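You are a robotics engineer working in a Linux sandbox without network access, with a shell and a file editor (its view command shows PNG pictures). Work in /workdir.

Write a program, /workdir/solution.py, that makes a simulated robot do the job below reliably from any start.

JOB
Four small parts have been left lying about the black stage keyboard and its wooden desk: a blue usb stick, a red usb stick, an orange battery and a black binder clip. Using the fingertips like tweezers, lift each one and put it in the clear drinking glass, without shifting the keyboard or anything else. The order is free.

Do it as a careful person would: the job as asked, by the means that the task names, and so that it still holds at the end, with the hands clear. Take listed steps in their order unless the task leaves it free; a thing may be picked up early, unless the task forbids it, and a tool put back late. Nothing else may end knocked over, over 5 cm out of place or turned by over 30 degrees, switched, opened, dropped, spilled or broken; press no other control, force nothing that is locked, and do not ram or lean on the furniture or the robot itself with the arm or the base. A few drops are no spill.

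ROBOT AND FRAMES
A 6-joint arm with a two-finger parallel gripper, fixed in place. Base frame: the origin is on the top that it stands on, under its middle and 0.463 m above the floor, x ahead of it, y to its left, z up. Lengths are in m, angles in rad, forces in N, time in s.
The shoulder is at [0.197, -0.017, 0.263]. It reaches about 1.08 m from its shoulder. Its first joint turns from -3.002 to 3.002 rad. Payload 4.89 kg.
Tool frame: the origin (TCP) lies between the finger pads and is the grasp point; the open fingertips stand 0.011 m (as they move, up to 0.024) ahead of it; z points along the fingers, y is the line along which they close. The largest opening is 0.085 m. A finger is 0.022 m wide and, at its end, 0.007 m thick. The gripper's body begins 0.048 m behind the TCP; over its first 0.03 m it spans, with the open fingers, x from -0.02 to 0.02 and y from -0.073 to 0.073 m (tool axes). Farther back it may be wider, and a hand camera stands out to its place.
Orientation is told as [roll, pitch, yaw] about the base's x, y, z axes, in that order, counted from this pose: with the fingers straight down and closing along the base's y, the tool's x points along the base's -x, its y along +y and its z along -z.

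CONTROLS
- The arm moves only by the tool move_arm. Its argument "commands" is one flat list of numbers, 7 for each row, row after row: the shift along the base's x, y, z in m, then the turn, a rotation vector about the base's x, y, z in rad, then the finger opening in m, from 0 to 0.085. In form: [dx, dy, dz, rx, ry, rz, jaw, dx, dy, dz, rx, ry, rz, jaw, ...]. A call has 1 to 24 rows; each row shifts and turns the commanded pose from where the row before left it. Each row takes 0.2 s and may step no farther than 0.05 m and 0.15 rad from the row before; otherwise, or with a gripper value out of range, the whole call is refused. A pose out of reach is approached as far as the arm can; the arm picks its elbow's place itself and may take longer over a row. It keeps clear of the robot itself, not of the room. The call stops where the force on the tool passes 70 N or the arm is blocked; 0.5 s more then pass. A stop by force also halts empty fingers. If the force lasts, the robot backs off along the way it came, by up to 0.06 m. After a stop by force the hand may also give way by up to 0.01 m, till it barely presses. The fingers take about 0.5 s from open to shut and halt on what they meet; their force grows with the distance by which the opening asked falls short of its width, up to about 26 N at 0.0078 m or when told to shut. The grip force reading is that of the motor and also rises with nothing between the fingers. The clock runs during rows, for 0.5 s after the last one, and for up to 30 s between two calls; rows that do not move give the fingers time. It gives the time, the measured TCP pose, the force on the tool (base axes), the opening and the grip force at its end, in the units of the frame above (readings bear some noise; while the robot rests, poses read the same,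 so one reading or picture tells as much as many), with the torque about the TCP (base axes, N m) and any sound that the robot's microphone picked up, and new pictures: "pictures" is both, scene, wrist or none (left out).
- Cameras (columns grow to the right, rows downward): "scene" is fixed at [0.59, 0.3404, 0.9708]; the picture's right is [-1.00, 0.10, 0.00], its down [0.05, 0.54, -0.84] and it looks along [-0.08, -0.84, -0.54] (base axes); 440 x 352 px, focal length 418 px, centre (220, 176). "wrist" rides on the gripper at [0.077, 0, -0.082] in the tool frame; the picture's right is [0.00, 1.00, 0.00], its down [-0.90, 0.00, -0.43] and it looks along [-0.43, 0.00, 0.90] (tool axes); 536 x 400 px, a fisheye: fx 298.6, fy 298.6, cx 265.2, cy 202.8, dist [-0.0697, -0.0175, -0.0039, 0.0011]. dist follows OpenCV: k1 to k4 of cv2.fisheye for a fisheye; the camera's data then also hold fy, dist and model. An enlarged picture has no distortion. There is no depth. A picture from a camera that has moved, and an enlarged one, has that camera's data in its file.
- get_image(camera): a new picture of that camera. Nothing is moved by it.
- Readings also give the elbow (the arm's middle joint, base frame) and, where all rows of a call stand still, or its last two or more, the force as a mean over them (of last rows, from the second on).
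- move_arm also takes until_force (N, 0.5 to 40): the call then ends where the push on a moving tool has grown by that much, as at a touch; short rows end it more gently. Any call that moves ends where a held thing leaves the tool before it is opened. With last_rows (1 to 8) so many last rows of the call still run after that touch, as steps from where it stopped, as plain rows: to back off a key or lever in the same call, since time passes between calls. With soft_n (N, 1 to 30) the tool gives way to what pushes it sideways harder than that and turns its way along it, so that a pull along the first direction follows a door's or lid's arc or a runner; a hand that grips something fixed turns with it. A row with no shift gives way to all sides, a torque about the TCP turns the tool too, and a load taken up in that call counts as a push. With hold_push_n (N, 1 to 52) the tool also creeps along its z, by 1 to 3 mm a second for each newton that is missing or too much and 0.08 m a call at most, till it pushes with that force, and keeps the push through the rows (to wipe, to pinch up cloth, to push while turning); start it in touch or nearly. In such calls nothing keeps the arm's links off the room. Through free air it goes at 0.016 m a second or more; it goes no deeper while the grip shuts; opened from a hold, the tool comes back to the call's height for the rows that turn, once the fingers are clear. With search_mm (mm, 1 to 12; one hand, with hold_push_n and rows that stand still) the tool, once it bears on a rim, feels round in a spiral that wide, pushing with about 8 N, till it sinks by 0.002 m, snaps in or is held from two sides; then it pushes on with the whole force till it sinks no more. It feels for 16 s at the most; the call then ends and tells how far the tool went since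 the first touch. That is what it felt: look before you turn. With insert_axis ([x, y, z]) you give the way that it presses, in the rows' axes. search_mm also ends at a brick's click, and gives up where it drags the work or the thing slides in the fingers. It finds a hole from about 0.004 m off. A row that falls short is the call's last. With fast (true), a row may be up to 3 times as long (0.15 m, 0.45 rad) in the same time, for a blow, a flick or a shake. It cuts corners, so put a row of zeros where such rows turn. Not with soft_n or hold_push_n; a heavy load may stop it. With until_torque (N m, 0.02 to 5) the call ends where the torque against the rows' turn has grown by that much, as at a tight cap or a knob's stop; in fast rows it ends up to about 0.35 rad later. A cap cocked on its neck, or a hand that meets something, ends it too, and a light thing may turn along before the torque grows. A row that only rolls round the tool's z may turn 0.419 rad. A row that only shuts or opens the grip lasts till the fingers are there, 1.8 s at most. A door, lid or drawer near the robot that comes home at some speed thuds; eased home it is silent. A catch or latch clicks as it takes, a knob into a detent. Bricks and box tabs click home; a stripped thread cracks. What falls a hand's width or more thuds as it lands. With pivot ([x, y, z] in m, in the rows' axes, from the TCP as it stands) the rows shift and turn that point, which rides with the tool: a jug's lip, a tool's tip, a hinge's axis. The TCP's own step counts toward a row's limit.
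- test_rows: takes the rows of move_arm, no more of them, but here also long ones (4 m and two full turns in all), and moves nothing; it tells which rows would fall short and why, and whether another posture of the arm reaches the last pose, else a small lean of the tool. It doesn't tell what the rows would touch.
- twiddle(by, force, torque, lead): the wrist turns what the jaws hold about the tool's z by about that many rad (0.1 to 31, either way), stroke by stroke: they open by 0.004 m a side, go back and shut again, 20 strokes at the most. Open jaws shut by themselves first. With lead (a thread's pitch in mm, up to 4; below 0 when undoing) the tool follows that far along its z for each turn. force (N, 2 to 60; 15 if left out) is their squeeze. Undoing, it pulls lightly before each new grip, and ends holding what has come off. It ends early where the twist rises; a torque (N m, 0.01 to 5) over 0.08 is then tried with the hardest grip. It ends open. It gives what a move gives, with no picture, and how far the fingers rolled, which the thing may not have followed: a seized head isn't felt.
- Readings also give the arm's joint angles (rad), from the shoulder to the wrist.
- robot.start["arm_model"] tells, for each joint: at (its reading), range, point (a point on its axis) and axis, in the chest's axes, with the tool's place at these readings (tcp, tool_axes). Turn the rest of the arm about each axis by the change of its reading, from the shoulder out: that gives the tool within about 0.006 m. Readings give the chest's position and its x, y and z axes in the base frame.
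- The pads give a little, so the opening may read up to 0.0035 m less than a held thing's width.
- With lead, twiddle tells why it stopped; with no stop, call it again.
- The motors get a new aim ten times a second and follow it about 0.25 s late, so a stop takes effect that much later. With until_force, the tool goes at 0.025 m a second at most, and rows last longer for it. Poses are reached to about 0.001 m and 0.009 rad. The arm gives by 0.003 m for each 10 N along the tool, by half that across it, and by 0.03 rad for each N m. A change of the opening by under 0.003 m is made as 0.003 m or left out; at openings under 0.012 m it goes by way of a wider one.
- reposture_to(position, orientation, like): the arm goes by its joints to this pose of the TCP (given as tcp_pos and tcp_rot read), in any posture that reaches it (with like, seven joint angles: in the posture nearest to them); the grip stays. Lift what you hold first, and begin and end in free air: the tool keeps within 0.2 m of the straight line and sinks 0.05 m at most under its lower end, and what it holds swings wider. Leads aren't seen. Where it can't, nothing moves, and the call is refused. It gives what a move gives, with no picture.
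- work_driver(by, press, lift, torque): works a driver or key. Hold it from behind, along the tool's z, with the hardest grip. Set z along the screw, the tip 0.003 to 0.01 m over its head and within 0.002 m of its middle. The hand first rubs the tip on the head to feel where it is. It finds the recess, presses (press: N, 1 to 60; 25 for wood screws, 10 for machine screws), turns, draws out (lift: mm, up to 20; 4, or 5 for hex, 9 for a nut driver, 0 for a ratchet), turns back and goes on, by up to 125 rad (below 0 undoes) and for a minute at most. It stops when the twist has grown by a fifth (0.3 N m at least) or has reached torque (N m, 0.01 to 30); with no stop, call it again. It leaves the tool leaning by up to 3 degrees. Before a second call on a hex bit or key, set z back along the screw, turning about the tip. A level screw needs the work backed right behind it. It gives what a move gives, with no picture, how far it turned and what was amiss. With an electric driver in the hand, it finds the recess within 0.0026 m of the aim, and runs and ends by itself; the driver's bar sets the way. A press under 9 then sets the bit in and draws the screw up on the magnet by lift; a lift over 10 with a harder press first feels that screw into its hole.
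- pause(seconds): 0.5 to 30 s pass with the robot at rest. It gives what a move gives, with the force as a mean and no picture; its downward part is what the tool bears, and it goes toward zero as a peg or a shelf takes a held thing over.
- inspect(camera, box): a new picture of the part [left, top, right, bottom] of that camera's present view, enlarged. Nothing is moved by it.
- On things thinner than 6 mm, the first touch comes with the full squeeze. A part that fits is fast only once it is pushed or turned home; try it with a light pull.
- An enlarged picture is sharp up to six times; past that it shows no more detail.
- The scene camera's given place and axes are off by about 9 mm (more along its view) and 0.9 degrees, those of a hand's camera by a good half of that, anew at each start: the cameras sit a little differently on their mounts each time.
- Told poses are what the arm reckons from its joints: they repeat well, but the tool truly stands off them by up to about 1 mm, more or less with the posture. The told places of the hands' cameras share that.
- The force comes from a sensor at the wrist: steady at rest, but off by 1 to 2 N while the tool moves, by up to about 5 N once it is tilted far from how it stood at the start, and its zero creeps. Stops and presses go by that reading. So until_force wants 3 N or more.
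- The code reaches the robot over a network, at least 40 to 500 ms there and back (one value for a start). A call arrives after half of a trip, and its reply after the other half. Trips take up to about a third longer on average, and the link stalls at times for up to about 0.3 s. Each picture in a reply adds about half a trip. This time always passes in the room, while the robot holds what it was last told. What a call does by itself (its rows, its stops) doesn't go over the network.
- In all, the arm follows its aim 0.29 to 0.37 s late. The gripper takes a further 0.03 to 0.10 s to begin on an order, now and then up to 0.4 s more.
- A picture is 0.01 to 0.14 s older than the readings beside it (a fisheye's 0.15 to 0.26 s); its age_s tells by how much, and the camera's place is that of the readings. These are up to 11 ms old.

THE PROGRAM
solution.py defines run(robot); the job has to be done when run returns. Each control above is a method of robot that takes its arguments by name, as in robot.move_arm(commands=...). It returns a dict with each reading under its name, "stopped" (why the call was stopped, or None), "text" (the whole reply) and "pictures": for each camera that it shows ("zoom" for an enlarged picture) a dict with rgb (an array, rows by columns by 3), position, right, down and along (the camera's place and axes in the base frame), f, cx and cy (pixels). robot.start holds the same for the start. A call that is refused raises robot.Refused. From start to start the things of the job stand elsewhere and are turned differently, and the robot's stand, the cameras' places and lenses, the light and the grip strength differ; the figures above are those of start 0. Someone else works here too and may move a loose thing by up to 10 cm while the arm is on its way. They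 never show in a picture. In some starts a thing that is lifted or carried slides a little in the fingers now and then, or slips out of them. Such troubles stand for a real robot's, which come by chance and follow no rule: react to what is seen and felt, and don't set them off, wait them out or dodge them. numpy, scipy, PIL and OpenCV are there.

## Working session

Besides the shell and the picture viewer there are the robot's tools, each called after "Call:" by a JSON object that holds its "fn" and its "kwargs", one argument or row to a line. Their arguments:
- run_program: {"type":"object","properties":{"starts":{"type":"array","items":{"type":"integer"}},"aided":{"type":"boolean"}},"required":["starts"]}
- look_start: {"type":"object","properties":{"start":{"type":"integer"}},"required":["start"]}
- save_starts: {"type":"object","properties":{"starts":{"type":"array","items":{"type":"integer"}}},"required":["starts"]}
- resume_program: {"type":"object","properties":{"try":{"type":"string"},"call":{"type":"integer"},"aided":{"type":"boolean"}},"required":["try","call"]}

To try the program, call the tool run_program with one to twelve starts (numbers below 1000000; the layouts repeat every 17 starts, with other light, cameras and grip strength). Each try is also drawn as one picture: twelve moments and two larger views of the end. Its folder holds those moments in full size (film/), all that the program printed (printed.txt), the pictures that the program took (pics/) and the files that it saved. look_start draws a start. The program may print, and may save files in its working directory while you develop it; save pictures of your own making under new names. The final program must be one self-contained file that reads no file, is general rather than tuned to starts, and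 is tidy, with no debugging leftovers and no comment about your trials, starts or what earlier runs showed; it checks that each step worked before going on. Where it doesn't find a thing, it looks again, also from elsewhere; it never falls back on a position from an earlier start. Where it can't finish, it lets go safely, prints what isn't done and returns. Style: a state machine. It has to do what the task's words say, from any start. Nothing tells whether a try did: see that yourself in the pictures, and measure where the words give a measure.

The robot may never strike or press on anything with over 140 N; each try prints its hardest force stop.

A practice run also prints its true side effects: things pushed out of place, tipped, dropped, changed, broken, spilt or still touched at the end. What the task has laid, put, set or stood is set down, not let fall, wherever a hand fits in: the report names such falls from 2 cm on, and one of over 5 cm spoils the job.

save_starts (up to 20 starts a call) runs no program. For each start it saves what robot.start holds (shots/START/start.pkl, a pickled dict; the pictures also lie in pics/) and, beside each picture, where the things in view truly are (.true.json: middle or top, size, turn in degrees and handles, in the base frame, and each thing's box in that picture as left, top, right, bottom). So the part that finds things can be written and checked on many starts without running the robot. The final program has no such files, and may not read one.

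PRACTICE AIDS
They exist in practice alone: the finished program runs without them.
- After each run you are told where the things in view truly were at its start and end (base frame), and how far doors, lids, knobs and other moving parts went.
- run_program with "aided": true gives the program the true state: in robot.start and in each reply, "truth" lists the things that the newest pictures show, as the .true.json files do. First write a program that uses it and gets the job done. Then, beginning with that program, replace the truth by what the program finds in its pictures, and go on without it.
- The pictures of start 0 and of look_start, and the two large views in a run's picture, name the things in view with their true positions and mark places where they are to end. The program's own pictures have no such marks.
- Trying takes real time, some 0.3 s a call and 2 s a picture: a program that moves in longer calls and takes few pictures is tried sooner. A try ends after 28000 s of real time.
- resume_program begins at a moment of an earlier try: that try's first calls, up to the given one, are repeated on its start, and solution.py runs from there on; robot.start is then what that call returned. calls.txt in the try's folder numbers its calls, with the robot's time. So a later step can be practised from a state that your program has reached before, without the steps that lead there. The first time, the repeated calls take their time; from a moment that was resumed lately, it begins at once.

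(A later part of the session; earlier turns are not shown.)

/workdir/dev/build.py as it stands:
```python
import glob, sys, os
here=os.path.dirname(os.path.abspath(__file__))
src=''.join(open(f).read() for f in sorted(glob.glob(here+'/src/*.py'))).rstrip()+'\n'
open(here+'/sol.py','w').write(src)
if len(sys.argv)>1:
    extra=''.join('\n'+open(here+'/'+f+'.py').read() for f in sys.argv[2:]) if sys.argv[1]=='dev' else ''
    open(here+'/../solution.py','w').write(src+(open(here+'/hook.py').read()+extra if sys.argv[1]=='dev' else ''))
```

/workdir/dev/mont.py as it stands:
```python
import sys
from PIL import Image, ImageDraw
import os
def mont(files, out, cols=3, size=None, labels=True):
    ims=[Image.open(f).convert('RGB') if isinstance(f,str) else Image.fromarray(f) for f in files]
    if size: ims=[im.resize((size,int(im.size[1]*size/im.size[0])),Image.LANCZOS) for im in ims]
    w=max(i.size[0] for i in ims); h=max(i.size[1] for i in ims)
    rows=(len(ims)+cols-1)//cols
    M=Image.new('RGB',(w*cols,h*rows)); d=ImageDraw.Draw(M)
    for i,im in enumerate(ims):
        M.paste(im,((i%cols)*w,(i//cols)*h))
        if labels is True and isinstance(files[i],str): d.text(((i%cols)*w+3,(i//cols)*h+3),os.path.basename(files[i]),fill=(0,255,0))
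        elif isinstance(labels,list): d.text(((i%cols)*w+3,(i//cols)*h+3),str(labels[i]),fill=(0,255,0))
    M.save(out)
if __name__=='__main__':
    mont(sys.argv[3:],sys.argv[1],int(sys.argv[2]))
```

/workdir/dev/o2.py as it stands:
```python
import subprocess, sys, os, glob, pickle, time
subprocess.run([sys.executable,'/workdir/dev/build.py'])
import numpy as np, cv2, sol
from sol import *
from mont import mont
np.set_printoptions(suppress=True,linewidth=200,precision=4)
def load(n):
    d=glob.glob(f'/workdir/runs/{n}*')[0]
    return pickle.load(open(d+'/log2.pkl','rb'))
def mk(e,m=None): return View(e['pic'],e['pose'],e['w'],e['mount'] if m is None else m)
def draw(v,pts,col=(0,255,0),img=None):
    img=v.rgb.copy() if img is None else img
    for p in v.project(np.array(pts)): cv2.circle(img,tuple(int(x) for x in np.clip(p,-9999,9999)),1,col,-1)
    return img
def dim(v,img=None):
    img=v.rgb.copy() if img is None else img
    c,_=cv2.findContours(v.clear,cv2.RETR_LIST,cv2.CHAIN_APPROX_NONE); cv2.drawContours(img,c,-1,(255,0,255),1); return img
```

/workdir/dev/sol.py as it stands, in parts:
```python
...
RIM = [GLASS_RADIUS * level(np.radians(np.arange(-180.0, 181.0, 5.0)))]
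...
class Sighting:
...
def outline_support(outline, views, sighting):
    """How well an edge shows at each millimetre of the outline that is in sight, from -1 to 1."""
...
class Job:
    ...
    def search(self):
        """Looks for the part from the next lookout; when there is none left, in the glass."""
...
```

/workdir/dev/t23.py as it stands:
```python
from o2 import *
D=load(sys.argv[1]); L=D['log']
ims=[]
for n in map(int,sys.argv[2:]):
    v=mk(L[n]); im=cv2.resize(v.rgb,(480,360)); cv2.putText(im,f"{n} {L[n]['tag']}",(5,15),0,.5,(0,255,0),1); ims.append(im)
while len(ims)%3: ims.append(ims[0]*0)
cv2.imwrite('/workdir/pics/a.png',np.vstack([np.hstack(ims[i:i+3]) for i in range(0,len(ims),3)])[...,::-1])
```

View /workdir/pics/a.png

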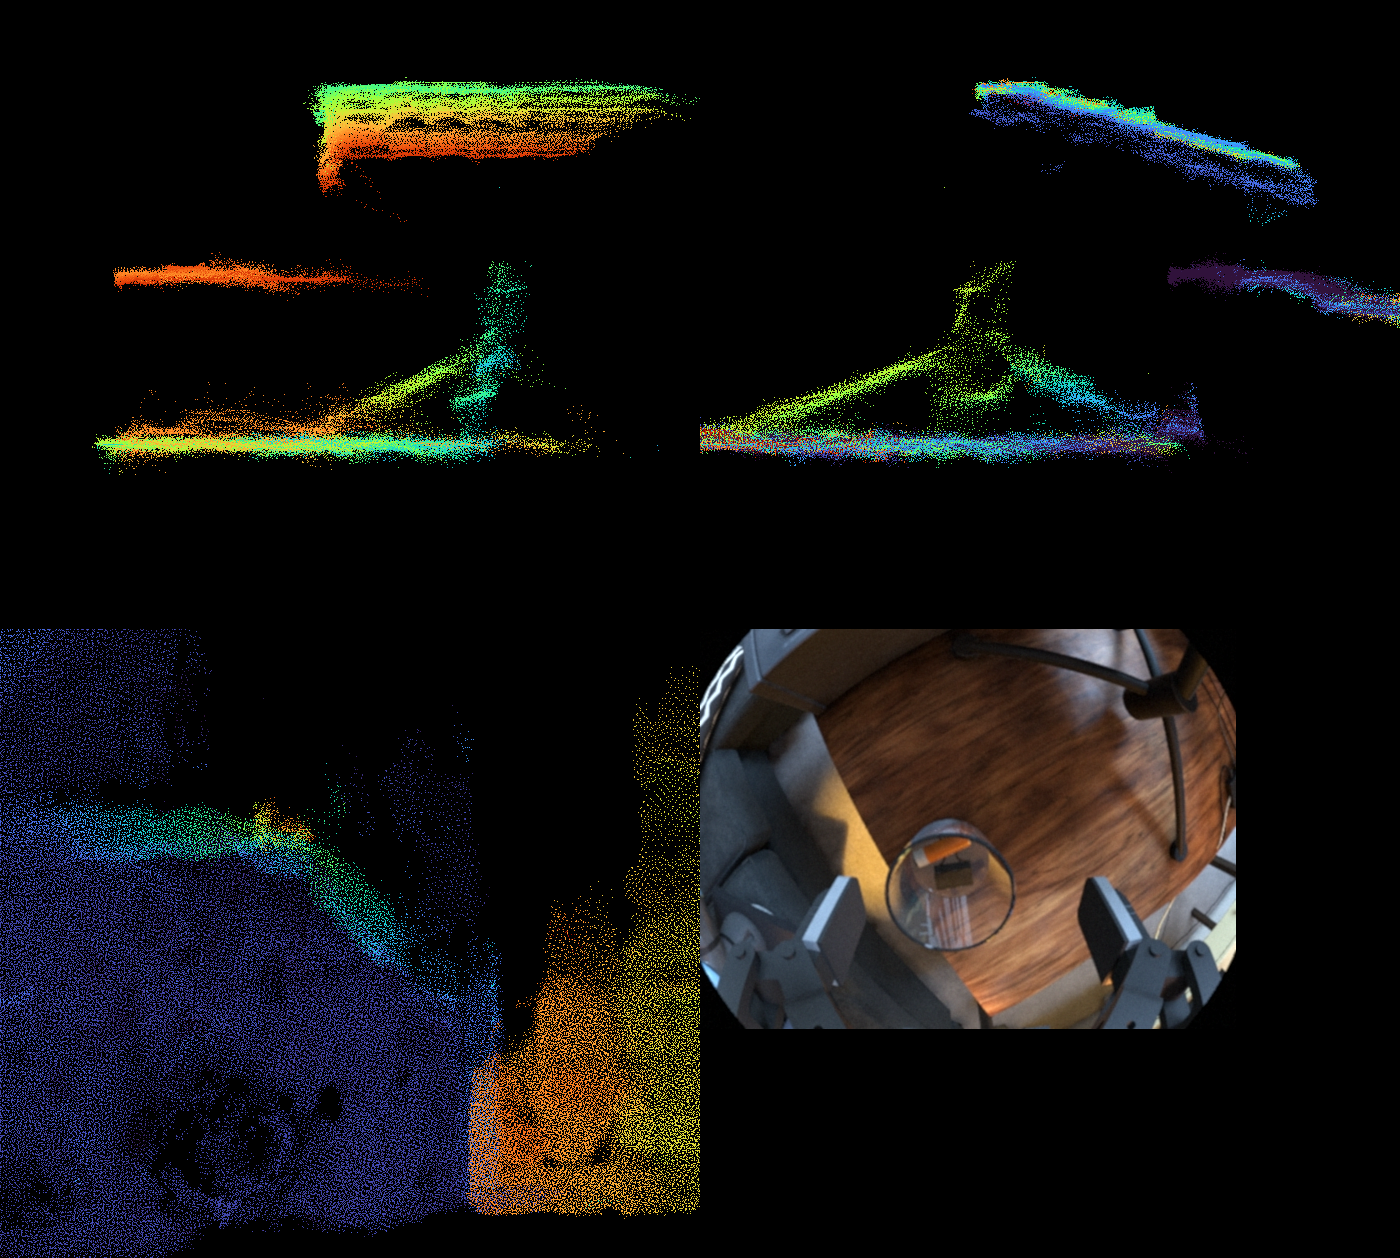

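```bash
cd /workdir/dev; grep -n "== confirm red" -A14 ../runs/019_start38/trace.txt | cut -c1-200; grep -A4 "== review" ../runs/019_start38/trace.txt | grep spot | cut -c1-120; grep -h -A4 "== confirm" ../runs/019_start*/trace.txt | grep "spot" | awk '{print $(NF-1)}' | tr -d ')' | paste - - - - 
```

```text
128:[287.9 c141 r514] == confirm red USB stick [ 0.5007 -0.3428  0.4351  0.1046 -0.0635 -2.4139] w 0.0221
129-[287.9 c141 r514]    plan_view  [ 0.4466 -0.3959  0.4355  0.1768 -0.1768 -2.5188] 0.0s
130-[289.7 c143 r518]    find_rim [60] [ 0.5059 -0.3468  0.3868] 0.3s
131-[289.7 c144 r519]    spot [61] ([ 0.5207 -0.3353  0.3278] [  0.   0. 132.] 0.07) 0.1s
132-[289.7 c144 r519] == review red USB stick [ 0.4465 -0.3967  0.4356  0.181  -0.1758 -2.5251] w 0.0221
133-[289.7 c144 r519]    plan_view  [ 0.4462 -0.3961  0.4355  0.1768 -0.1768 -2.5196] 0.0s
134-[292.7 c146 r523]    find_rim [62] [ 0.5059 -0.3471  0.3868] 0.2s
135-[292.7 c147 r524]    spot [63] ([ 0.5235 -0.338   0.3278] [  0.   0. 120.] 0.08) 0.1s
136-[292.7 c147 r524] == search red USB stick [ 0.4464 -0.3957  0.4355  0.1721 -0.1743 -2.5154] w 0.0221
137-[292.7 c147 r524]    plan_view  [ 0.469  -0.3677  0.4907  0.      0.     -2.5126] 0.0s
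138-[295.6 c149 r528]    find_rim [64] [ 0.5048 -0.3486  0.3868] 0.2s
139-[295.6 c150 r529]    spot [65] ([ 0.5294 -0.3213  0.3057] [ 0.  0. 36.] 0.05) ([ 0.4914 -0.3993  0.3057] [ 0.  0. 36.] 0.05) ([ 0.6194 -0.3693  0.3057] [  0.   0. 120.] 0.02) 0.1s
140-[295.6 c150 r529] == search red USB stick [ 0.4689 -0.3677  0.4904  0.     -0.     -2.517 ] w 0.0852
141-[295.6 c150 r529]    plan_view  [ 0.4007 -0.4565  0.4907  0.      0.     -2.6994] 0.0s
142-[298.4 c152 r532]    find_rim [66] [ 0.5022 -0.3471  0.3868] 0.2s
[292.7 c147 r524]    spot [63] ([ 0.5235 -0.338   0.3278] [  0.   0. 120.] 0.08) 0.1s
[376.3 c204 r648]    spot [101] ([ 0.5209 -0.338   0.3278] [  0.   0. 120.] 0.08) 0.1s
[471.8 c259 r777]    spot [135] ([ 0.5209 -0.3376  0.3278] [  0.   0. 120.] 0.08) 0.1s
[607.7 c323 r932]    spot [169] ([ 0.5216 -0.3379  0.3278] [  0.   0. 120.] 0.08) 0.1s
0.64	0.24	0.31	0.33
0.63	0.30	0.24	0.32
0.59	0.14	0.21	0.27
0.55	0.36	0.42	0.07
0.67	0.28	0.29	0.30
0.60	0.24	0.32	0.20
0.69	0.27	0.17	0.25
0.60	0.23	0.34	0.33
0.66	0.29	0.43	0.33
0.68	0.18	0.20	0.18
0.57	0.17	0.24	0.35
0.67	0.25	0.32	
```

```bash
cd /workdir/dev; python t23.py 019_start38 60 61 63 64 65 101
```

```text
(no output)
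```

View /workdir/pics/a.png

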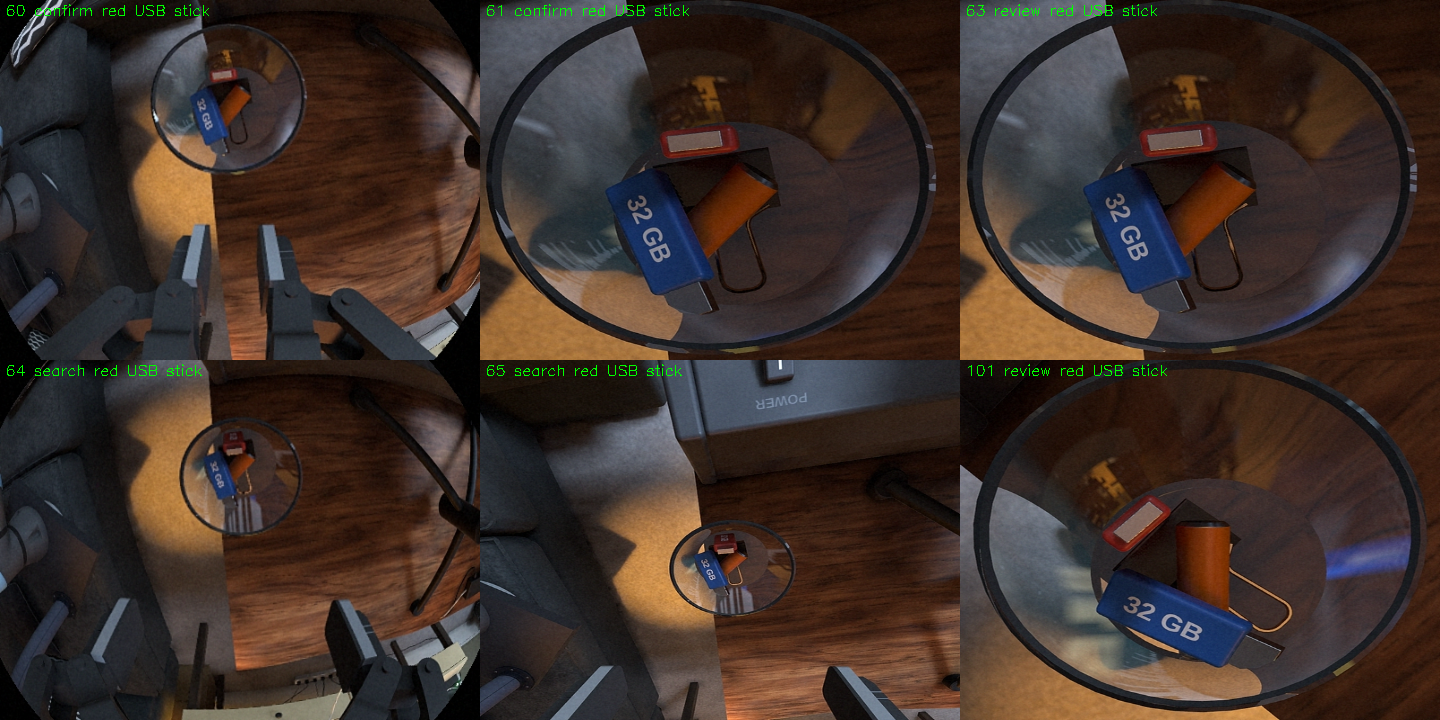

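```bash
cd /workdir/dev; awk '/c40[89] /,/c500 /' ../runs/018_start24/trace.txt | grep -v "find_rim\|spot\|plan_route\|plan_view\|== search\|== choose\|== recover" | cut -c1-190 | head -60
```

```text
[691.9 c408 r967]    measure [195, 197] None 1.2s
[691.9 c408 r967]    EXC Setback("the binder clip isn't where it was thought to be")
[696.1 c411 r973] == aim blue USB stick [ 0.4684 -0.5192  0.4735 -0.1752 -0.1766 -3.7768] w 0.0851
[696.1 c411 r974]    plan_grasp  pinch [ 0.5117 -0.4802  0.3295 -0.1405  0.1211 -3.001 ] aside [-0.0687 -0.0091  0.0097] w 0.018 open 0.041 cost 0.7 0.9s
[704.1 c417 r986]    measure [201, 203] ([ 0.5129 -0.4852  0.3058] [-30.4   6.4 164.3] 0.93) 0.6s
[704.1 c417 r986]    plan_grasp  pinch [ 0.5073 -0.495   0.327   0.4667 -0.0875 -3.351 ] aside [-0.0685  0.0144  0.0008] w 0.018 open 0.032 cost 0.0 0.2s
[711.9 c423 r998]    measure [205, 207] ([ 0.5126 -0.4846  0.3062] [  4.7  -0.2 -17.2] 0.73) 0.4s
[711.9 c423 r998]    plan_grasp  pinch [ 0.523  -0.484   0.3295 -0.1626  0.0893 -2.792 ] aside [-0.0653 -0.0232  0.0097] w 0.018 open 0.053 cost 1.6 0.4s
[720.2 c429 r1012]    measure [209, 211] ([ 0.5134 -0.4848  0.3075] [-29.9   4.8 164. ] 0.90) 0.7s
[720.2 c429 r1012]    plan_grasp  pinch [ 0.519  -0.4978  0.3272  0.4817 -0.2179 -3.3984] aside [-0.067   0.0192  0.    ] w 0.018 open 0.032 cost 0.4 0.4s
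[720.2 c429 r1012]    EXC Setback("the blue USB stick can't be measured")
[720.2 c429 r1012]    truth [('usb stick', [0.512, -0.484, 0.306], 73.0, 90), ('drinking ', [0.454, -0.468, 0.345], -98.0, 0), ('usb stick', [0.699, -0.317, 0.401], 135.0, 90)]
[720.2 c429 r1012] == review blue USB stick [ 0.5317 -0.4669  0.4333 -0.1643  0.0919 -2.7942] w 0.07
[727.7 c435 r1025] == aim blue USB stick [ 0.4683 -0.4907  0.4895 -0.0002  0.002  -3.023 ] w 0.0851
[727.7 c435 r1025]    plan_grasp  pinch [ 0.5117 -0.4802  0.3295 -0.1405  0.1211 -3.001 ] aside [-0.0687 -0.0091  0.0097] w 0.018 open 0.041 cost 0.7 0.9s
[734.1 c441 r1038]    measure [217, 219] ([ 0.5127 -0.4849  0.3061] [-30.    5.4 164.1] 0.92) 0.7s
[734.1 c441 r1038]    plan_grasp  pinch [ 0.5181 -0.4979  0.3259  0.4812 -0.2256 -3.3949] aside [-0.067   0.0192  0.    ] w 0.018 open 0.032 cost 0.4 0.5s
[742.1 c447 r1051]    measure [221, 223] ([ 0.5123 -0.4851  0.3064] [ -1.7  -0.2 -17.5] 1.00) 0.4s
[742.1 c447 r1051]    plan_grasp  pinch [ 0.5226 -0.485   0.3295 -0.1621  0.0902 -2.7973] aside [-0.0655 -0.0228  0.0097] w 0.018 open 0.053 cost 1.6 0.4s
[750.0 c453 r1064]    measure [225, 227] ([ 0.5133 -0.4852  0.3065] [-29.2   3.8 163.7] 0.89) 0.6s
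[750.0 c453 r1065]    plan_grasp  pinch [ 0.5192 -0.498   0.3262  0.4724 -0.2005 -3.4083] aside [-0.0671  0.0196  0.    ] w 0.018 open 0.032 cost 0.4 0.4s
[750.0 c453 r1065]    EXC Setback("the blue USB stick can't be measured")
[750.0 c453 r1065]    truth [('usb stick', [0.512, -0.484, 0.306], 73.0, 90), ('drinking ', [0.454, -0.468, 0.345], -98.0, 0), ('usb stick', [0.699, -0.317, 0.401], 135.0, 90)]
[750.0 c453 r1065] == review blue USB stick [ 0.5312 -0.4685  0.4331 -0.159   0.0913 -2.7996] w 0.07
[757.3 c459 r1076] == aim blue USB stick [ 0.4675 -0.4909  0.49   -0.0032  0.0016 -3.018 ] w 0.0851
[757.3 c459 r1077]    plan_grasp  pinch [ 0.5117 -0.4802  0.3295 -0.1405  0.1211 -3.001 ] aside [-0.0687 -0.0091  0.0097] w 0.018 open 0.041 cost 0.7 0.7s
[763.5 c465 r1087]    measure [233, 235] ([ 0.5137 -0.4848  0.308 ] [-31.1   4.6 163.7] 0.90) 0.7s
[763.5 c465 r1087]    plan_grasp  pinch [ 0.5085 -0.495   0.329   0.4856 -0.0671 -3.3672] aside [-0.0683  0.0149  0.0029] w 0.018 open 0.032 cost 0.0 0.3s
[771.2 c471 r1100]    measure [237, 239] ([ 0.5125 -0.485   0.306 ] [ -0.9   0.  -17.9] 0.94) 0.5s
[771.2 c471 r1100]    plan_grasp  pinch [ 0.5229 -0.4849  0.3295 -0.1616  0.0912 -2.8033] aside [-0.0656 -0.0224  0.0097] w 0.018 open 0.053 cost 1.6 0.4s
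[779.9 c477 r1114]    measure [241, 243] ([ 0.5114 -0.4858  0.3021] [ 25.5   6.8 164.6] 0.93) 0.6s
[779.9 c477 r1114]    plan_grasp  pinch [ 0.5116 -0.4785  0.3287 -0.2187  0.1641 -3.1233] aside [-0.069  -0.      0.0116] w 0.018 open 0.041 cost 0.7 0.5s
[783.6 c478 r1117]    truth [('usb stick', [0.512, -0.484, 0.306], 73.0, 90), ('drinking ', [0.454, -0.468, 0.345], -98.0, 0), ('usb stick', [0.699, -0.317, 0.401], 135.0, 90)]
[783.6 c478 r1117] == pinch blue USB stick [ 0.5295 -0.4544  0.4356 -0.2192  0.1591 -3.1222] w 0.0412
[788.2 c479 r1122]    feel True err mm [-0.8  0.2  0.4 -0.6  1.9  1.8] z 0.3571 F [0.5, -1.0, 1.3]
[788.2 c481 r1125]    still_there  False 0.0s
[788.2 c481 r1125]    EXC Setback('the blue USB stick has been moved')
[791.1 c482 r1127]    truth [('usb stick', [0.512, -0.484, 0.306], 73.0, 90), ('drinking ', [0.454, -0.468, 0.345], -98.0, 0), ('usb stick', [0.699, -0.317, 0.401], 135.0, 90)]
[791.1 c482 r1127] == review blue USB stick [ 0.5292 -0.454   0.4357 -0.2193  0.166  -3.1215] w 0.0412
[796.7 c488 r1138] == aim blue USB stick [ 0.4678 -0.4906  0.4899 -0.0037 -0.0025 -3.019 ] w 0.0851
[796.7 c488 r1139]    plan_grasp  pinch [ 0.523  -0.4826  0.3295 -0.1701  0.0742  0.4406] aside [-0.0259  0.0536  0.    ] w 0.018 open 0.053 cost 1.7 1.0s
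[808.6 c495 r1156]    measure [251, 253] ([ 0.5121 -0.483   0.3053] [ -1.4  23.7 162.1] 0.65) 0.7s
[808.6 c495 r1156]    plan_grasp  pinch [ 0.5178 -0.4824  0.3347 -0.2289  0.1484  0.2878] aside [-0.0178  0.0563  0.    ] w 0.018 open 0.053 cost 1.7 0.3s
[812.2 c496 r1159]    truth [('usb stick', [0.512, -0.484, 0.306], 73.0, 90), ('drinking ', [0.454, -0.468, 0.345], -98.0, 0), ('usb stick', [0.699, -0.317, 0.401], 135.0, 90)]
[812.2 c496 r1159] == pinch blue USB stick [ 0.5335 -0.458   0.4386 -0.2299  0.1495  0.2908] w 0.0533
[816.6 c497 r1164]    feel True err mm [ 0.6  0.5  1.  -1.   1.1  3. ] z 0.3637 F [0.3, -1.2, 1.7]
[816.6 c499 r1167]    still_there  False 0.0s
[816.6 c499 r1167]    EXC Setback('the blue USB stick has been moved')
```

```bash
cd /workdir/dev; awk '/c29[0-9] /,/c351 /' ../runs/018_start24/trace.txt | grep -v "find_rim\|spot\|plan_route\|plan_view\|== search\|== choose\|== recover" | cut -c1-230 | head -40
```

```text
[493.5 c291 r690]    INJECT drop at [0.6437, -0.3602, 0.4911]
[498.0 c291 r690]    EXC Setback('the red USB stick slipped out of the fingers')
[498.0 c291 r690]    truth [('usb stick', [0.512, -0.484, 0.306], 73.0, 90), ('drinking ', [0.454, -0.468, 0.345], -98.0, 0), ('usb stick', [0.697, -0.315, 0.401], 140.0, 90)]
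[498.0 c291 r690] == review red USB stick [ 0.6437 -0.3602  0.4911 -0.0111 -0.0235 -2.4051] w 0.0
[505.0 c297 r702] == aim red USB stick [ 0.6034 -0.3771  0.6102 -0.0014 -0.0048 -2.773 ] w 0.0851
[505.0 c297 r702]    plan_grasp  pinch [ 0.6999 -0.3123  0.4231  0.     -0.      0.8378] aside [0.0468 0.052  0.    ] w 0.018 open 0.032 cost 0.0 0.0s
[515.9 c304 r716]    measure [147, 149] ([ 0.6978 -0.3143  0.4014] [-0.1 -0.4 49.5] 0.93) 0.5s
[515.9 c304 r716]    plan_grasp  pinch [ 0.699  -0.3128  0.4233  0.0036 -0.0063  0.8646] aside [0.0454 0.0533 0.0005] w 0.018 open 0.032 cost 0.0 0.1s
[519.0 c305 r719]    truth [('usb stick', [0.512, -0.484, 0.306], 73.0, 90), ('drinking ', [0.454, -0.468, 0.345], -98.0, 0), ('usb stick', [0.697, -0.315, 0.401], 140.0, 90)]
[519.0 c305 r719] == pinch red USB stick [ 0.6991 -0.3126  0.4732  0.0101 -0.002   0.864 ] w 0.0324
[521.2 c306 r721]    feel True err mm [-0.3 -0.3 -0.4  0.7 -4.  -0.7] z 0.4509 F [0.0, -0.7, 1.0]
[521.2 c308 r724]    still_there  True 0.0s
[524.2 c309 r727]    feel True err mm [-0.2 -0.   1.  -5.3  1.2  1.3] z 0.4283 F [0.3, 0.1, 1.9]
[524.2 c310 r731]    !! heard: click
[524.2 c310 r731]    !! stopped in row 7: the force on the tool changed by as much as was asked; the commanded pose now lies on the row's line, as far along as the tool got
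[526.2 c311 r734]    !! stopped in row 4: the force on the tool changed by as much as was asked; the commanded pose now lies on the row's line, as far along as the tool got
[527.6 c311 r734]    feel False err mm [-0.2 -0.2  2.8  1.5 -4.6  1.3] z 0.4261 F [-0.1, -0.6, 2.0]
[531.3 c313 r741]    grip 0.0 -> 0.0 F 35.3 [1.0, -1.3, 3.2]
[533.1 c314 r745]    grip 0.032 -> 0.0324 F 0.1 [-2.3, 2.2, 0.2]
[533.1 c314 r745]    EXC Setback("the fingers didn't close on the red USB stick as they should")
[535.2 c315 r748] == aim red USB stick [ 0.6987 -0.3133  0.4739  0.003  -0.0104  0.866 ] w 0.032
[535.2 c315 r748]    plan_grasp  pinch [ 0.699  -0.3128  0.4233  0.0036 -0.0063 -2.2769] aside [-0.0596 -0.0083  0.    ] w 0.018 open 0.032 cost 0.0 0.0s
[545.7 c322 r765]    measure [153, 155] ([ 0.6986 -0.3154  0.4   ] [ 0.  0. 49.] 0.96) 0.4s
[545.7 c322 r765]    plan_grasp  pinch [ 0.6999 -0.3139  0.4219 -0.0002  0.001  -2.287 ] aside [-0.0597 -0.0077  0.0001] w 0.018 open 0.032 cost 0.0 0.0s
[548.6 c323 r767]    truth [('usb stick', [0.512, -0.484, 0.306], 73.0, 90), ('drinking ', [0.454, -0.468, 0.345], -98.0, 0), ('usb stick', [0.698, -0.315, 0.401], 139.0, 90)]
[548.6 c323 r767] == pinch red USB stick [ 0.6996 -0.3137  0.4714 -0.0013 -0.0015 -2.288 ] w 0.032
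[551.1 c324 r770]    feel True err mm [ 0.3 -0.3  0.3  2.   4.1 -1. ] z 0.4502 F [0.4, -0.6, 0.7]
[551.1 c326 r772]    still_there  True 0.0s
[551.1 c327 r775]    !! heard: click
[554.2 c327 r775]    feel True err mm [ 0.6  0.   0.2 -1.1 -2.5  1. ] z 0.4261 F [0.8, 0.4, 2.1]
[554.2 c328 r779]    !! stopped in row 5: the force on the tool changed by as much as was asked; the commanded pose now lies on the row's line, as far along as the tool got
[555.9 c329 r781]    !! stopped in row 5: the force on the tool changed by as much as was asked; the commanded pose now lies on the row's line, as far along as the tool got
[557.5 c329 r781]    feel False err mm [ 0.6  0.   4.2 -2.6 -1.1 -1. ] z 0.4261 F [-0.1, -0.4, 2.5]
[560.8 c331 r788]    grip 0.0 -> 0.0 F 34.6 [0.6, -0.6, 2.2]
[562.6 c332 r791]    grip 0.032 -> 0.0324 F 0.1 [-2.8, 2.5, -0.2]
[562.6 c332 r791]    EXC Setback("the fingers didn't close on the red USB stick as they should")
[564.6 c333 r794] == aim red USB stick [ 0.6999 -0.3145  0.4731 -0.0046 -0.0053 -2.28  ] w 0.032
[564.6 c333 r794]    plan_grasp  pinch [ 0.7031 -0.3103  0.4243 -0.3162  0.2759 -2.2869] aside [-0.042  -0.0482  0.0285] w 0.018 open 0.032 cost 0.0 0.0s
[569.3 c339 r805]    measure [159, 161] ([ 0.7    -0.3148  0.4011] [ 0.2  1.3 47.4] 0.99) 0.4s
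[569.3 c339 r805]    plan_grasp  pinch [ 0.705  -0.3095  0.4252 -0.3225  0.302  -2.3141] aside [-0.0428 -0.0466  0.0299] w 0.018 open 0.032 cost 0.0 0.0s
```

```bash
cd /workdir/dev; python t23.py 018_start24 146 149 151 200 201 203 207 209 211
```

```text
(no output)
```

View /workdir/pics/a.png

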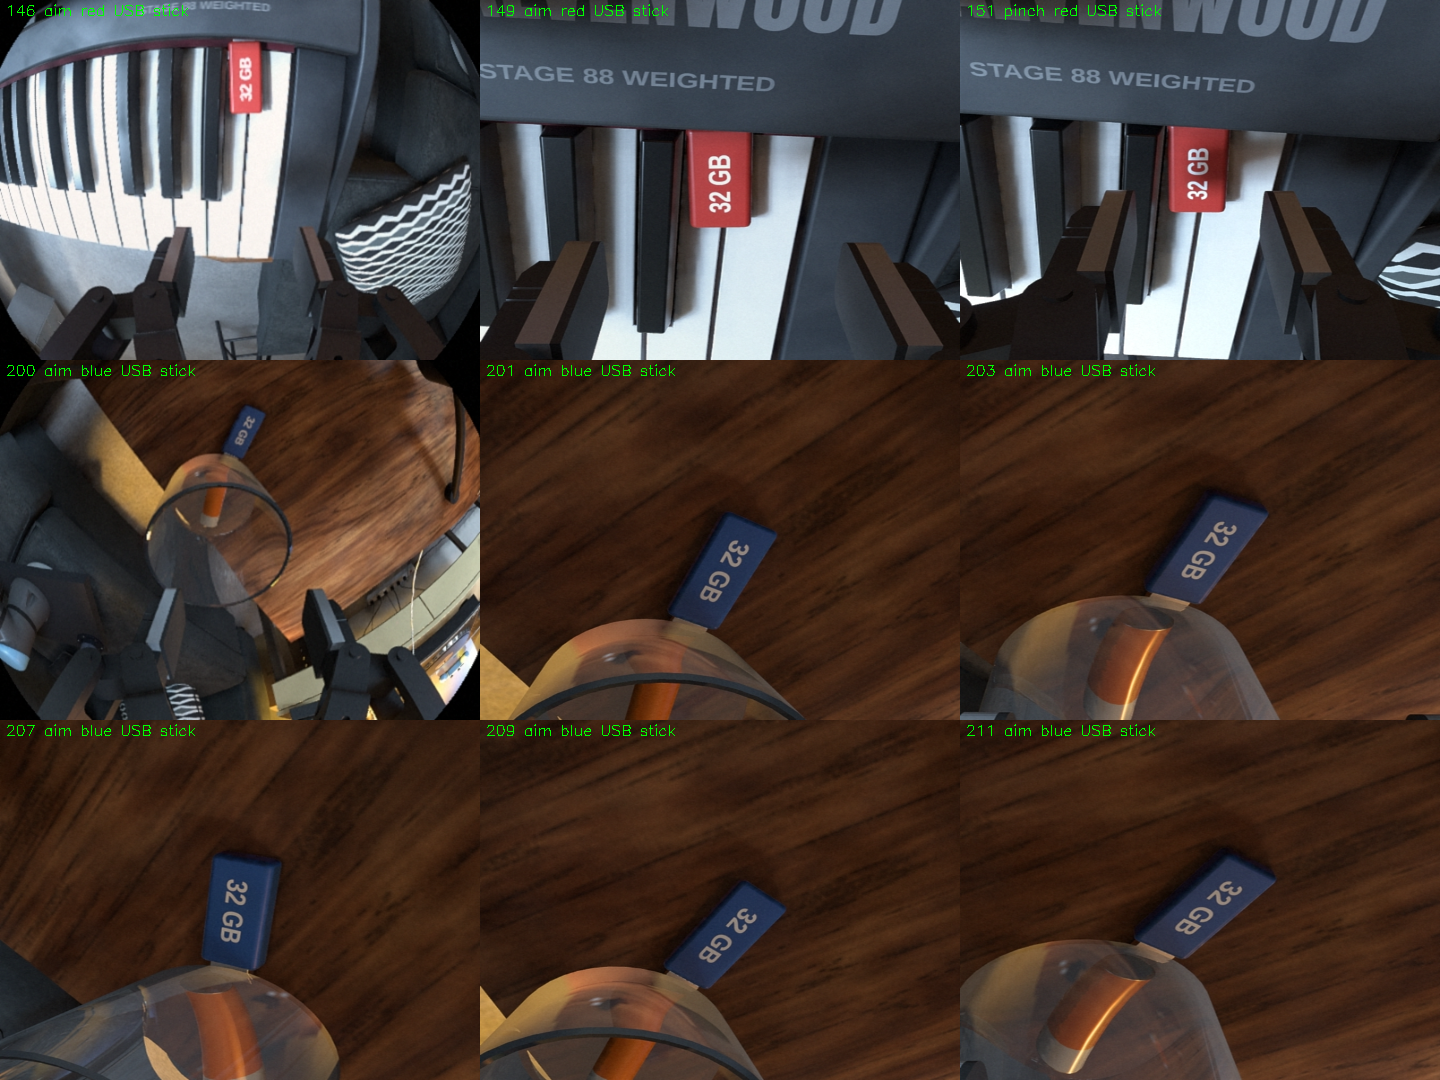

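```bash
cd /workdir/dev; cat t21.py; grep -n "no room" -B4 ../runs/018_start26/trace.txt | grep "spot\|measure\|EXC" | cut -c1-170 | head -12;  grep -n "no room" -B3 ../runs/018_start32/trace.txt | grep "spot\|measure\|EXC" | cut -c1-150 | head -14; grep -n "no room" -B6 ../runs/018_start33/trace.txt | cut -c1-190 | head -9
```

```text
# coverage of the grasp planner over the desk
from o2 import *
import re
run=sys.argv[1]; N=int(sys.argv[2]); D=load(run); room=Room(D['cloud']); room.desk=D['desk']
tr=open(glob.glob(f'/workdir/runs/{run}*')[0]+'/trace.txt').read()
room.glass=np.array([float(x) for x in re.findall(r'find_rim \[[\d, ]+\] \[([^\]]+)\]',tr)[-1].split()])
rng=np.random.default_rng(0); pts=room.open_desk(); img=np.zeros(room.heights.shape+(3,),np.uint8)
img[:]=np.clip((room.heights-room.desk)*1200+60,0,255)[...,None]*room.work[...,None]
over=(room.field[:,:,48:70].min(2)==0); img[over]=img[over]//2+np.array([0,0,60],np.uint8)
img=cv2.resize(img,None,fx=5,fy=5,interpolation=cv2.INTER_NEAREST)
def px(p): c=(p-room.corner)[:2]/room.CELL*5+2; return (int(c[1]),int(c[0]))
cv2.circle(img,px(room.glass),int(0.041/0.004*5),(255,255,0),1)
t0=time.time(); stats={}
for i in range(N):
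    part=PARTS[(1,2,2,0)[i%4]]
    while 1:
        if i%3==0: p=room.glass+level(rng.uniform(0,7))*rng.uniform(0.043,0.075)
        else: p=pts[rng.integers(len(pts))].copy()
        p[2]=room.desk+part.body[2]/2
        s=Sighting(p,turn(rng.uniform(0,7)*UP),1); c=s.place(np.r_[part.corners(),part.corners()*[0,1,1]])
        if np.linalg.norm((c-room.glass)[:,:2],axis=1).min()>0.037 and room.lookup(room.inland,p)>0 and p[0]-p[1]<1.25 and np.abs(room.lookup(room.heights,c)-room.desk).max()<0.008: break
    try:
        g=plan_grasp(room,ring_pose(-0.8,0.6,0.5),part,s); lean=np.linalg.norm(g.pinch[3:5])
        roll=np.degrees(np.arcsin(abs(tool_axes(g.pinch)[2,1])))
        k='roll' if roll>10 else 'ends' if g.hold.by_ends else 'skew' if g.hold.opening-g.hold.width>0.0145 else 'plain'
    except Setback: k='none'
    stats[k]=stats.get(k,0)+1
    col=dict(roll=(255,128,0),ends=(0,200,255),skew=(255,0,255),plain=(0,255,0),none=(255,0,0))[k]
    cv2.line(img,px(s.place(np.array([-.02,0,0]))),px(s.place(np.array([.03,0,0]))),col,2)
print(stats,(time.time()-t0)/N)
cv2.imwrite('/workdir/pics/a.png',img[...,::-1])
237-[356.0 c198 r507]    spot [96] ([ 0.6114 -0.4143  0.3058] [  0.   0. 108.] 0.17) 0.2s
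238-[356.0 c198 r507]    spot [98] ([ 0.6186 -0.4191  0.3058] [  0.   0. 108.] 0.16) 0.2s
239-[356.0 c198 r507]    measure [96, 98] ([ 0.6144 -0.4123  0.3027] [ -34.1  -48.7 -108.1] 0.88) 1.0s
240:[356.0 c198 r509]    EXC Setback('no room for the hand at the blue USB stick')
271-[390.1 c223 r556]    spot [112] ([ 0.6066 -0.4149  0.3106] [  0.   0. 108.] 0.16) 0.1s
272-[390.1 c223 r556]    spot [114] ([ 0.605  -0.4141  0.3106] [  0.   0. 108.] 0.16) 0.1s
273-[390.1 c223 r556]    measure [112, 114] ([ 0.6056 -0.4126  0.3081] [ -35.6  -59.2 -111.1] 0.89) 0.9s
274:[390.1 c223 r558]    EXC Setback('no room for the hand at the blue USB stick')
291-[405.1 c235 r581]    spot [120] ([ 0.6082 -0.4167  0.3058] [  0.   0. 108.] 0.16) 0.1s
292-[405.1 c235 r581]    spot [122] ([ 0.605  -0.4151  0.3058] [  0.   0. 108.] 0.16) 0.1s
293-[405.1 c235 r581]    measure [120, 122] ([ 0.6114 -0.4176  0.2984] [27.3 66.3 60.8] 0.80) 0.8s
294:[405.1 c235 r583]    EXC Setback('no room for the hand at the blue USB stick')
324-[527.4 c257 r664]    spot [126] ([ 0.6579 -0.3591  0.3096] [  0.   0. 132.] 0.10) ([ 0.7319 -0.2391  0.4016] [ 0.  0. 60.] 0.04) ([ 0.7379 -0.1391
326:[527.4 c257 r665]    EXC Setback('no room for the hand at the blue USB stick')
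480-[775.6 c367 r939]    spot [186] ([ 0.5875 -0.3963  0.3056] [ 0.  0. 48.] 0.33) 0.1s
481-[775.6 c367 r939]    spot [188] ([ 0.5811 -0.3939  0.3056] [ 0.  0. 36.] 0.34) 0.1s
482-[775.6 c367 r940]    measure [186, 188] ([ 0.5867 -0.3963  0.3049] [-37.9  -0.2  42.3] 0.55) 0.7s
483:[775.6 c367 r941]    EXC Setback('no room for the hand at the red USB stick')
501-[807.4 c381 r980]    spot [194] ([ 0.5875 -0.3963  0.3056] [ 0.  0. 48.] 0.37) 0.1s
502-[807.4 c381 r980]    spot [196] ([ 0.5819 -0.3939  0.3056] [ 0.  0. 36.] 0.32) 0.1s
503-[807.4 c381 r980]    measure [194, 196] ([ 0.592  -0.3956  0.2912] [ -19.8   21.7 -137.7] 0.60) 0.7s
504:[807.4 c381 r982]    EXC Setback('no room for the hand at the red USB stick')
522-[837.6 c394 r1020]    spot [202] ([ 0.5875 -0.3963  0.3056] [ 0.  0. 48.] 0.36) 0.1s
523-[837.6 c394 r1020]    spot [204] ([ 0.5819 -0.3947  0.3056] [ 0.  0. 36.] 0.33) 0.1s
524-[837.6 c394 r1020]    measure [202, 204] ([ 0.5922 -0.3956  0.2906] [ -16.5   24.  -136.5] 0.55) 0.8s
525:[837.6 c394 r1022]    EXC Setback('no room for the hand at the red USB stick')
204-[372.5 c176 r506]    feel True err mm [-0.5 -0.6 -0.3  0.6  0.9 -1.5] z 0.4699 F [-0.6, -0.8, -0.5]
205-[372.5 c178 r509]    still_there  True 0.1s
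206-[376.6 c179 r511]    feel True err mm [ 0.2  0.5 -0.2  0.6  0.9 -1.5] z 0.446 F [-1.9, -0.6, 0.2]
207-[379.1 c180 r512]    feel True err mm [-0.3 -0.2  0.4  0.6  0.9 -1.5] z 0.4426 F [-1.1, -1.2, -1.1]
208-[381.1 c181 r514]    grip 0.0 -> 0.0179 F 38.9 [-1.1, -1.0, -1.0]
209-[383.3 c182 r516] == carry blue USB stick [ 0.6844 -0.2634  0.4912 -0.1819  0.1858 -2.3554] w 0.0179
210:[383.3 c182 r516]    EXC Setback('no room for the hand at the glass')
211-[383.3 c182 r516] == recover blue USB stick [ 0.6844 -0.2634  0.4912 -0.1819  0.1858 -2.3554] w 0.0179
212-[383.3 c182 r516] == carry blue USB stick [ 0.6844 -0.2634  0.4912 -0.1819  0.1858 -2.3554] w 0.0179
```

```bash
cd /workdir/dev; cat > t23.py <<'E'
from o2 import *
ims=[]
for a in sys.argv[1:]:
    if '_' in a: L=load(a)['log']; continue
    n=int(a); v=mk(L[n]); im=cv2.resize(v.rgb,(400,300)); cv2.putText(im,f"{n} {L[n]['tag']}",(5,15),0,.5,(0,255,0),1); ims.append(im)
while len(ims)%3: ims.append(ims[0]*0)
cv2.imwrite('/workdir/pics/a.png',np.vstack([np.hstack(ims[i:i+3]) for i in range(0,len(ims),3)])[...,::-1])
E
python t23.py 018_start26 96 97 98 018_start32 186 187 188; sed -n '195,204p' ../runs/018_start33/trace.txt | cut -c1-200
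```

```text
[355.7 c168 r491]    plan_route  [ 0.436  -0.4661  0.4495  0.0737 -0.0919 -2.1806] [ 0.5178 -0.3037  0.5172 -0.0689 -0.0027 -2.2462] 0.2s
[362.4 c170 r497]    find_rim [79] [ 0.6053 -0.5003  0.3866] 0.3s
[366.0 c173 r501]    find_rim [81] None 0.3s
[366.0 c174 r503]    spot [80] ([ 0.6743 -0.274   0.4254] [ 0.  0. 48.] 0.35) 0.2s
[366.0 c174 r503]    spot [82] ([ 0.6767 -0.2716  0.4254] [ 0.  0. 48.] 0.35) 0.2s
[366.0 c174 r503]    measure [80, 82] ([ 0.6728 -0.2748  0.4192] [  -0.4   -7.  -135. ] 1.00) 0.6s
[366.0 c174 r503]    plan_grasp  pinch [ 0.6745 -0.2732  0.4422 -0.1809  0.1893 -2.3554] aside [-0.0477 -0.0479  0.0181] w 0.018 open 0.032 cost 0.0 0.1s
[370.0 c175 r505]    truth [('usb stick', [0.673, -0.275, 0.419], 135.0, 97), ('drinking ', [0.491, -0.428, 0.345], -28.0, 0), ('usb stick', [0.79, -0.194, 0.401], 131.0, 90)]
[370.0 c175 r505] == pinch blue USB stick [ 0.6844 -0.2632  0.4927 -0.1803  0.1902 -2.3569] w 0.0323
[372.5 c176 r506]    feel True err mm [-0.5 -0.6 -0.3  0.6  0.9 -1.5] z 0.4699 F [-0.6, -0.8, -0.5]
```

View /workdir/pics/a.png

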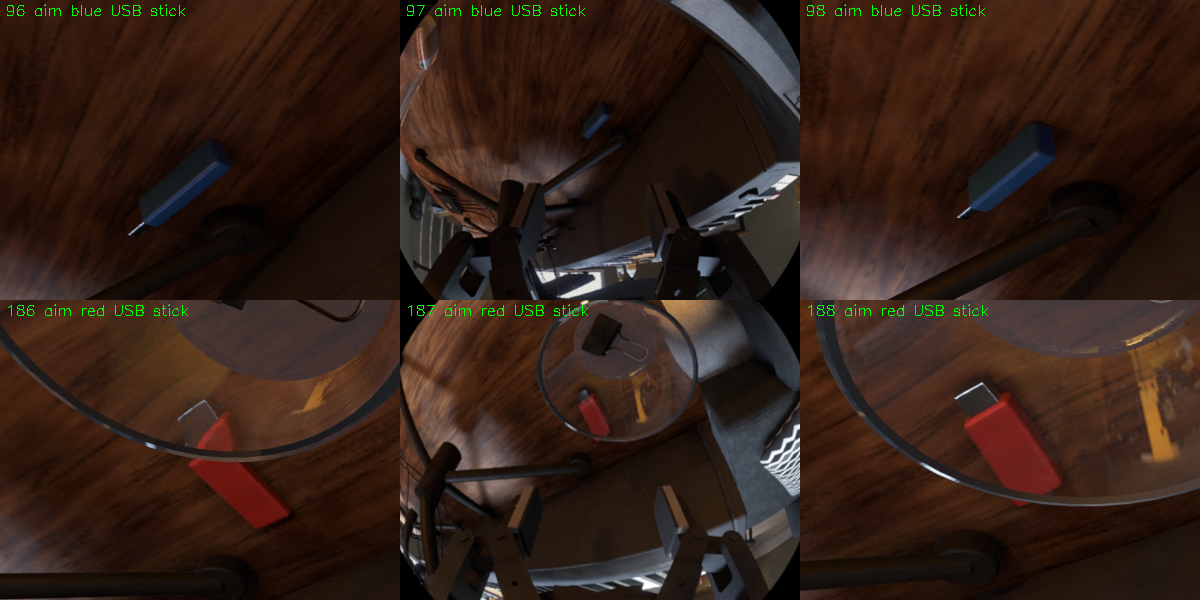

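```bash
cd /workdir/dev; cat > t25.py <<'E'
# all find_rim results that jump by >8 mm from the one before
import glob,re,sys,numpy as np
for d in sorted(sum((glob.glob(f'/workdir/runs/{a}*') for a in sys.argv[1:]),[])):
    try: ls=open(d+'/trace.txt').read().split('\n')
    except: continue
    last=None; st=''; out=[]
    for l in ls:
        if '== ' in l: st=' '.join(l.split('== ')[1].split()[:2])
        m=re.search(r'find_rim \[([\d, ]+)\] \[([^\]]+)\]',l)
        if m:
            p=np.array([float(x) for x in m[2].split()])
            if last is not None and np.linalg.norm((p-last)[:2])>0.008: out.append(f'{st} v{m[1]} {last[:2].round(3)}->{p[:2].round(3)}')
            last=p
    if out: print(d[-11:],*out,sep='\n    ')
E
python t25.py 012 013 015 018 019; cat > t26.py <<'E'
from o2 import *
D=load('018_start33'); v=mk(D['log'][79]); im=draw(v,RIM[0]+[0.6053,-0.5003,0.3866]); im=draw(v,RIM[0]+[0.491,-0.428,0.3866],(255,0,0),im)
cv2.imwrite('/workdir/pics/a.png',dim(v,im)[...,::-1])
s=outline_support(RIM,[v],Sighting(np.array([0.6053,-0.5003,0.3866]),np.eye(3),0)); print(len(s),np.percentile(s,[5,10,22,50]))
E
python t26.py
```

```text
/013_start2
    aim battery v65 [ 0.53  -0.385]->[ 0.498 -0.326]
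    aim battery v67 [ 0.498 -0.326]->[ 0.528 -0.384]
/013_start7
    search binder v26 [ 0.453 -0.469]->[ 0.398 -0.546]
015_start29
    aim blue v41 [ 0.449 -0.434]->[ 0.442 -0.52 ]
    carry blue v45 [ 0.442 -0.52 ]->[ 0.448 -0.433]
015_start32
    aim battery v27 [ 0.5   -0.392]->[ 0.418 -0.453]
    carry battery v34 [ 0.418 -0.453]->[ 0.499 -0.39 ]
018_start26
    search binder v49 [ 0.403 -0.503]->[ 0.537 -0.379]
    review binder v52 [ 0.537 -0.379]->[ 0.404 -0.504]
018_start31
    review binder v27 [ 0.535 -0.356]->[ 0.473 -0.432]
018_start32
    aim battery v40 [ 0.499 -0.392]->[ 0.416 -0.45 ]
    review battery v46 [ 0.416 -0.45 ]->[ 0.5  -0.39]
    aim red v263 [ 0.501 -0.389]->[ 0.42  -0.409]
    aim red v267 [ 0.42  -0.409]->[ 0.386 -0.455]
    aim red v269 [ 0.386 -0.455]->[ 0.5   -0.386]
018_start33
    aim blue v79 [ 0.49  -0.427]->[ 0.605 -0.5  ]
    set_down blue v94 [ 0.605 -0.5  ]->[ 0.393 -0.652]
    review red v107 [ 0.393 -0.652]->[ 0.493 -0.426]
019_start40
    aim battery v31 [ 0.516 -0.404]->[ 0.417 -0.457]
    carry battery v37 [ 0.417 -0.457]->[ 0.515 -0.405]
119 [0.0531 0.0757 0.2642 0.517 ]
```

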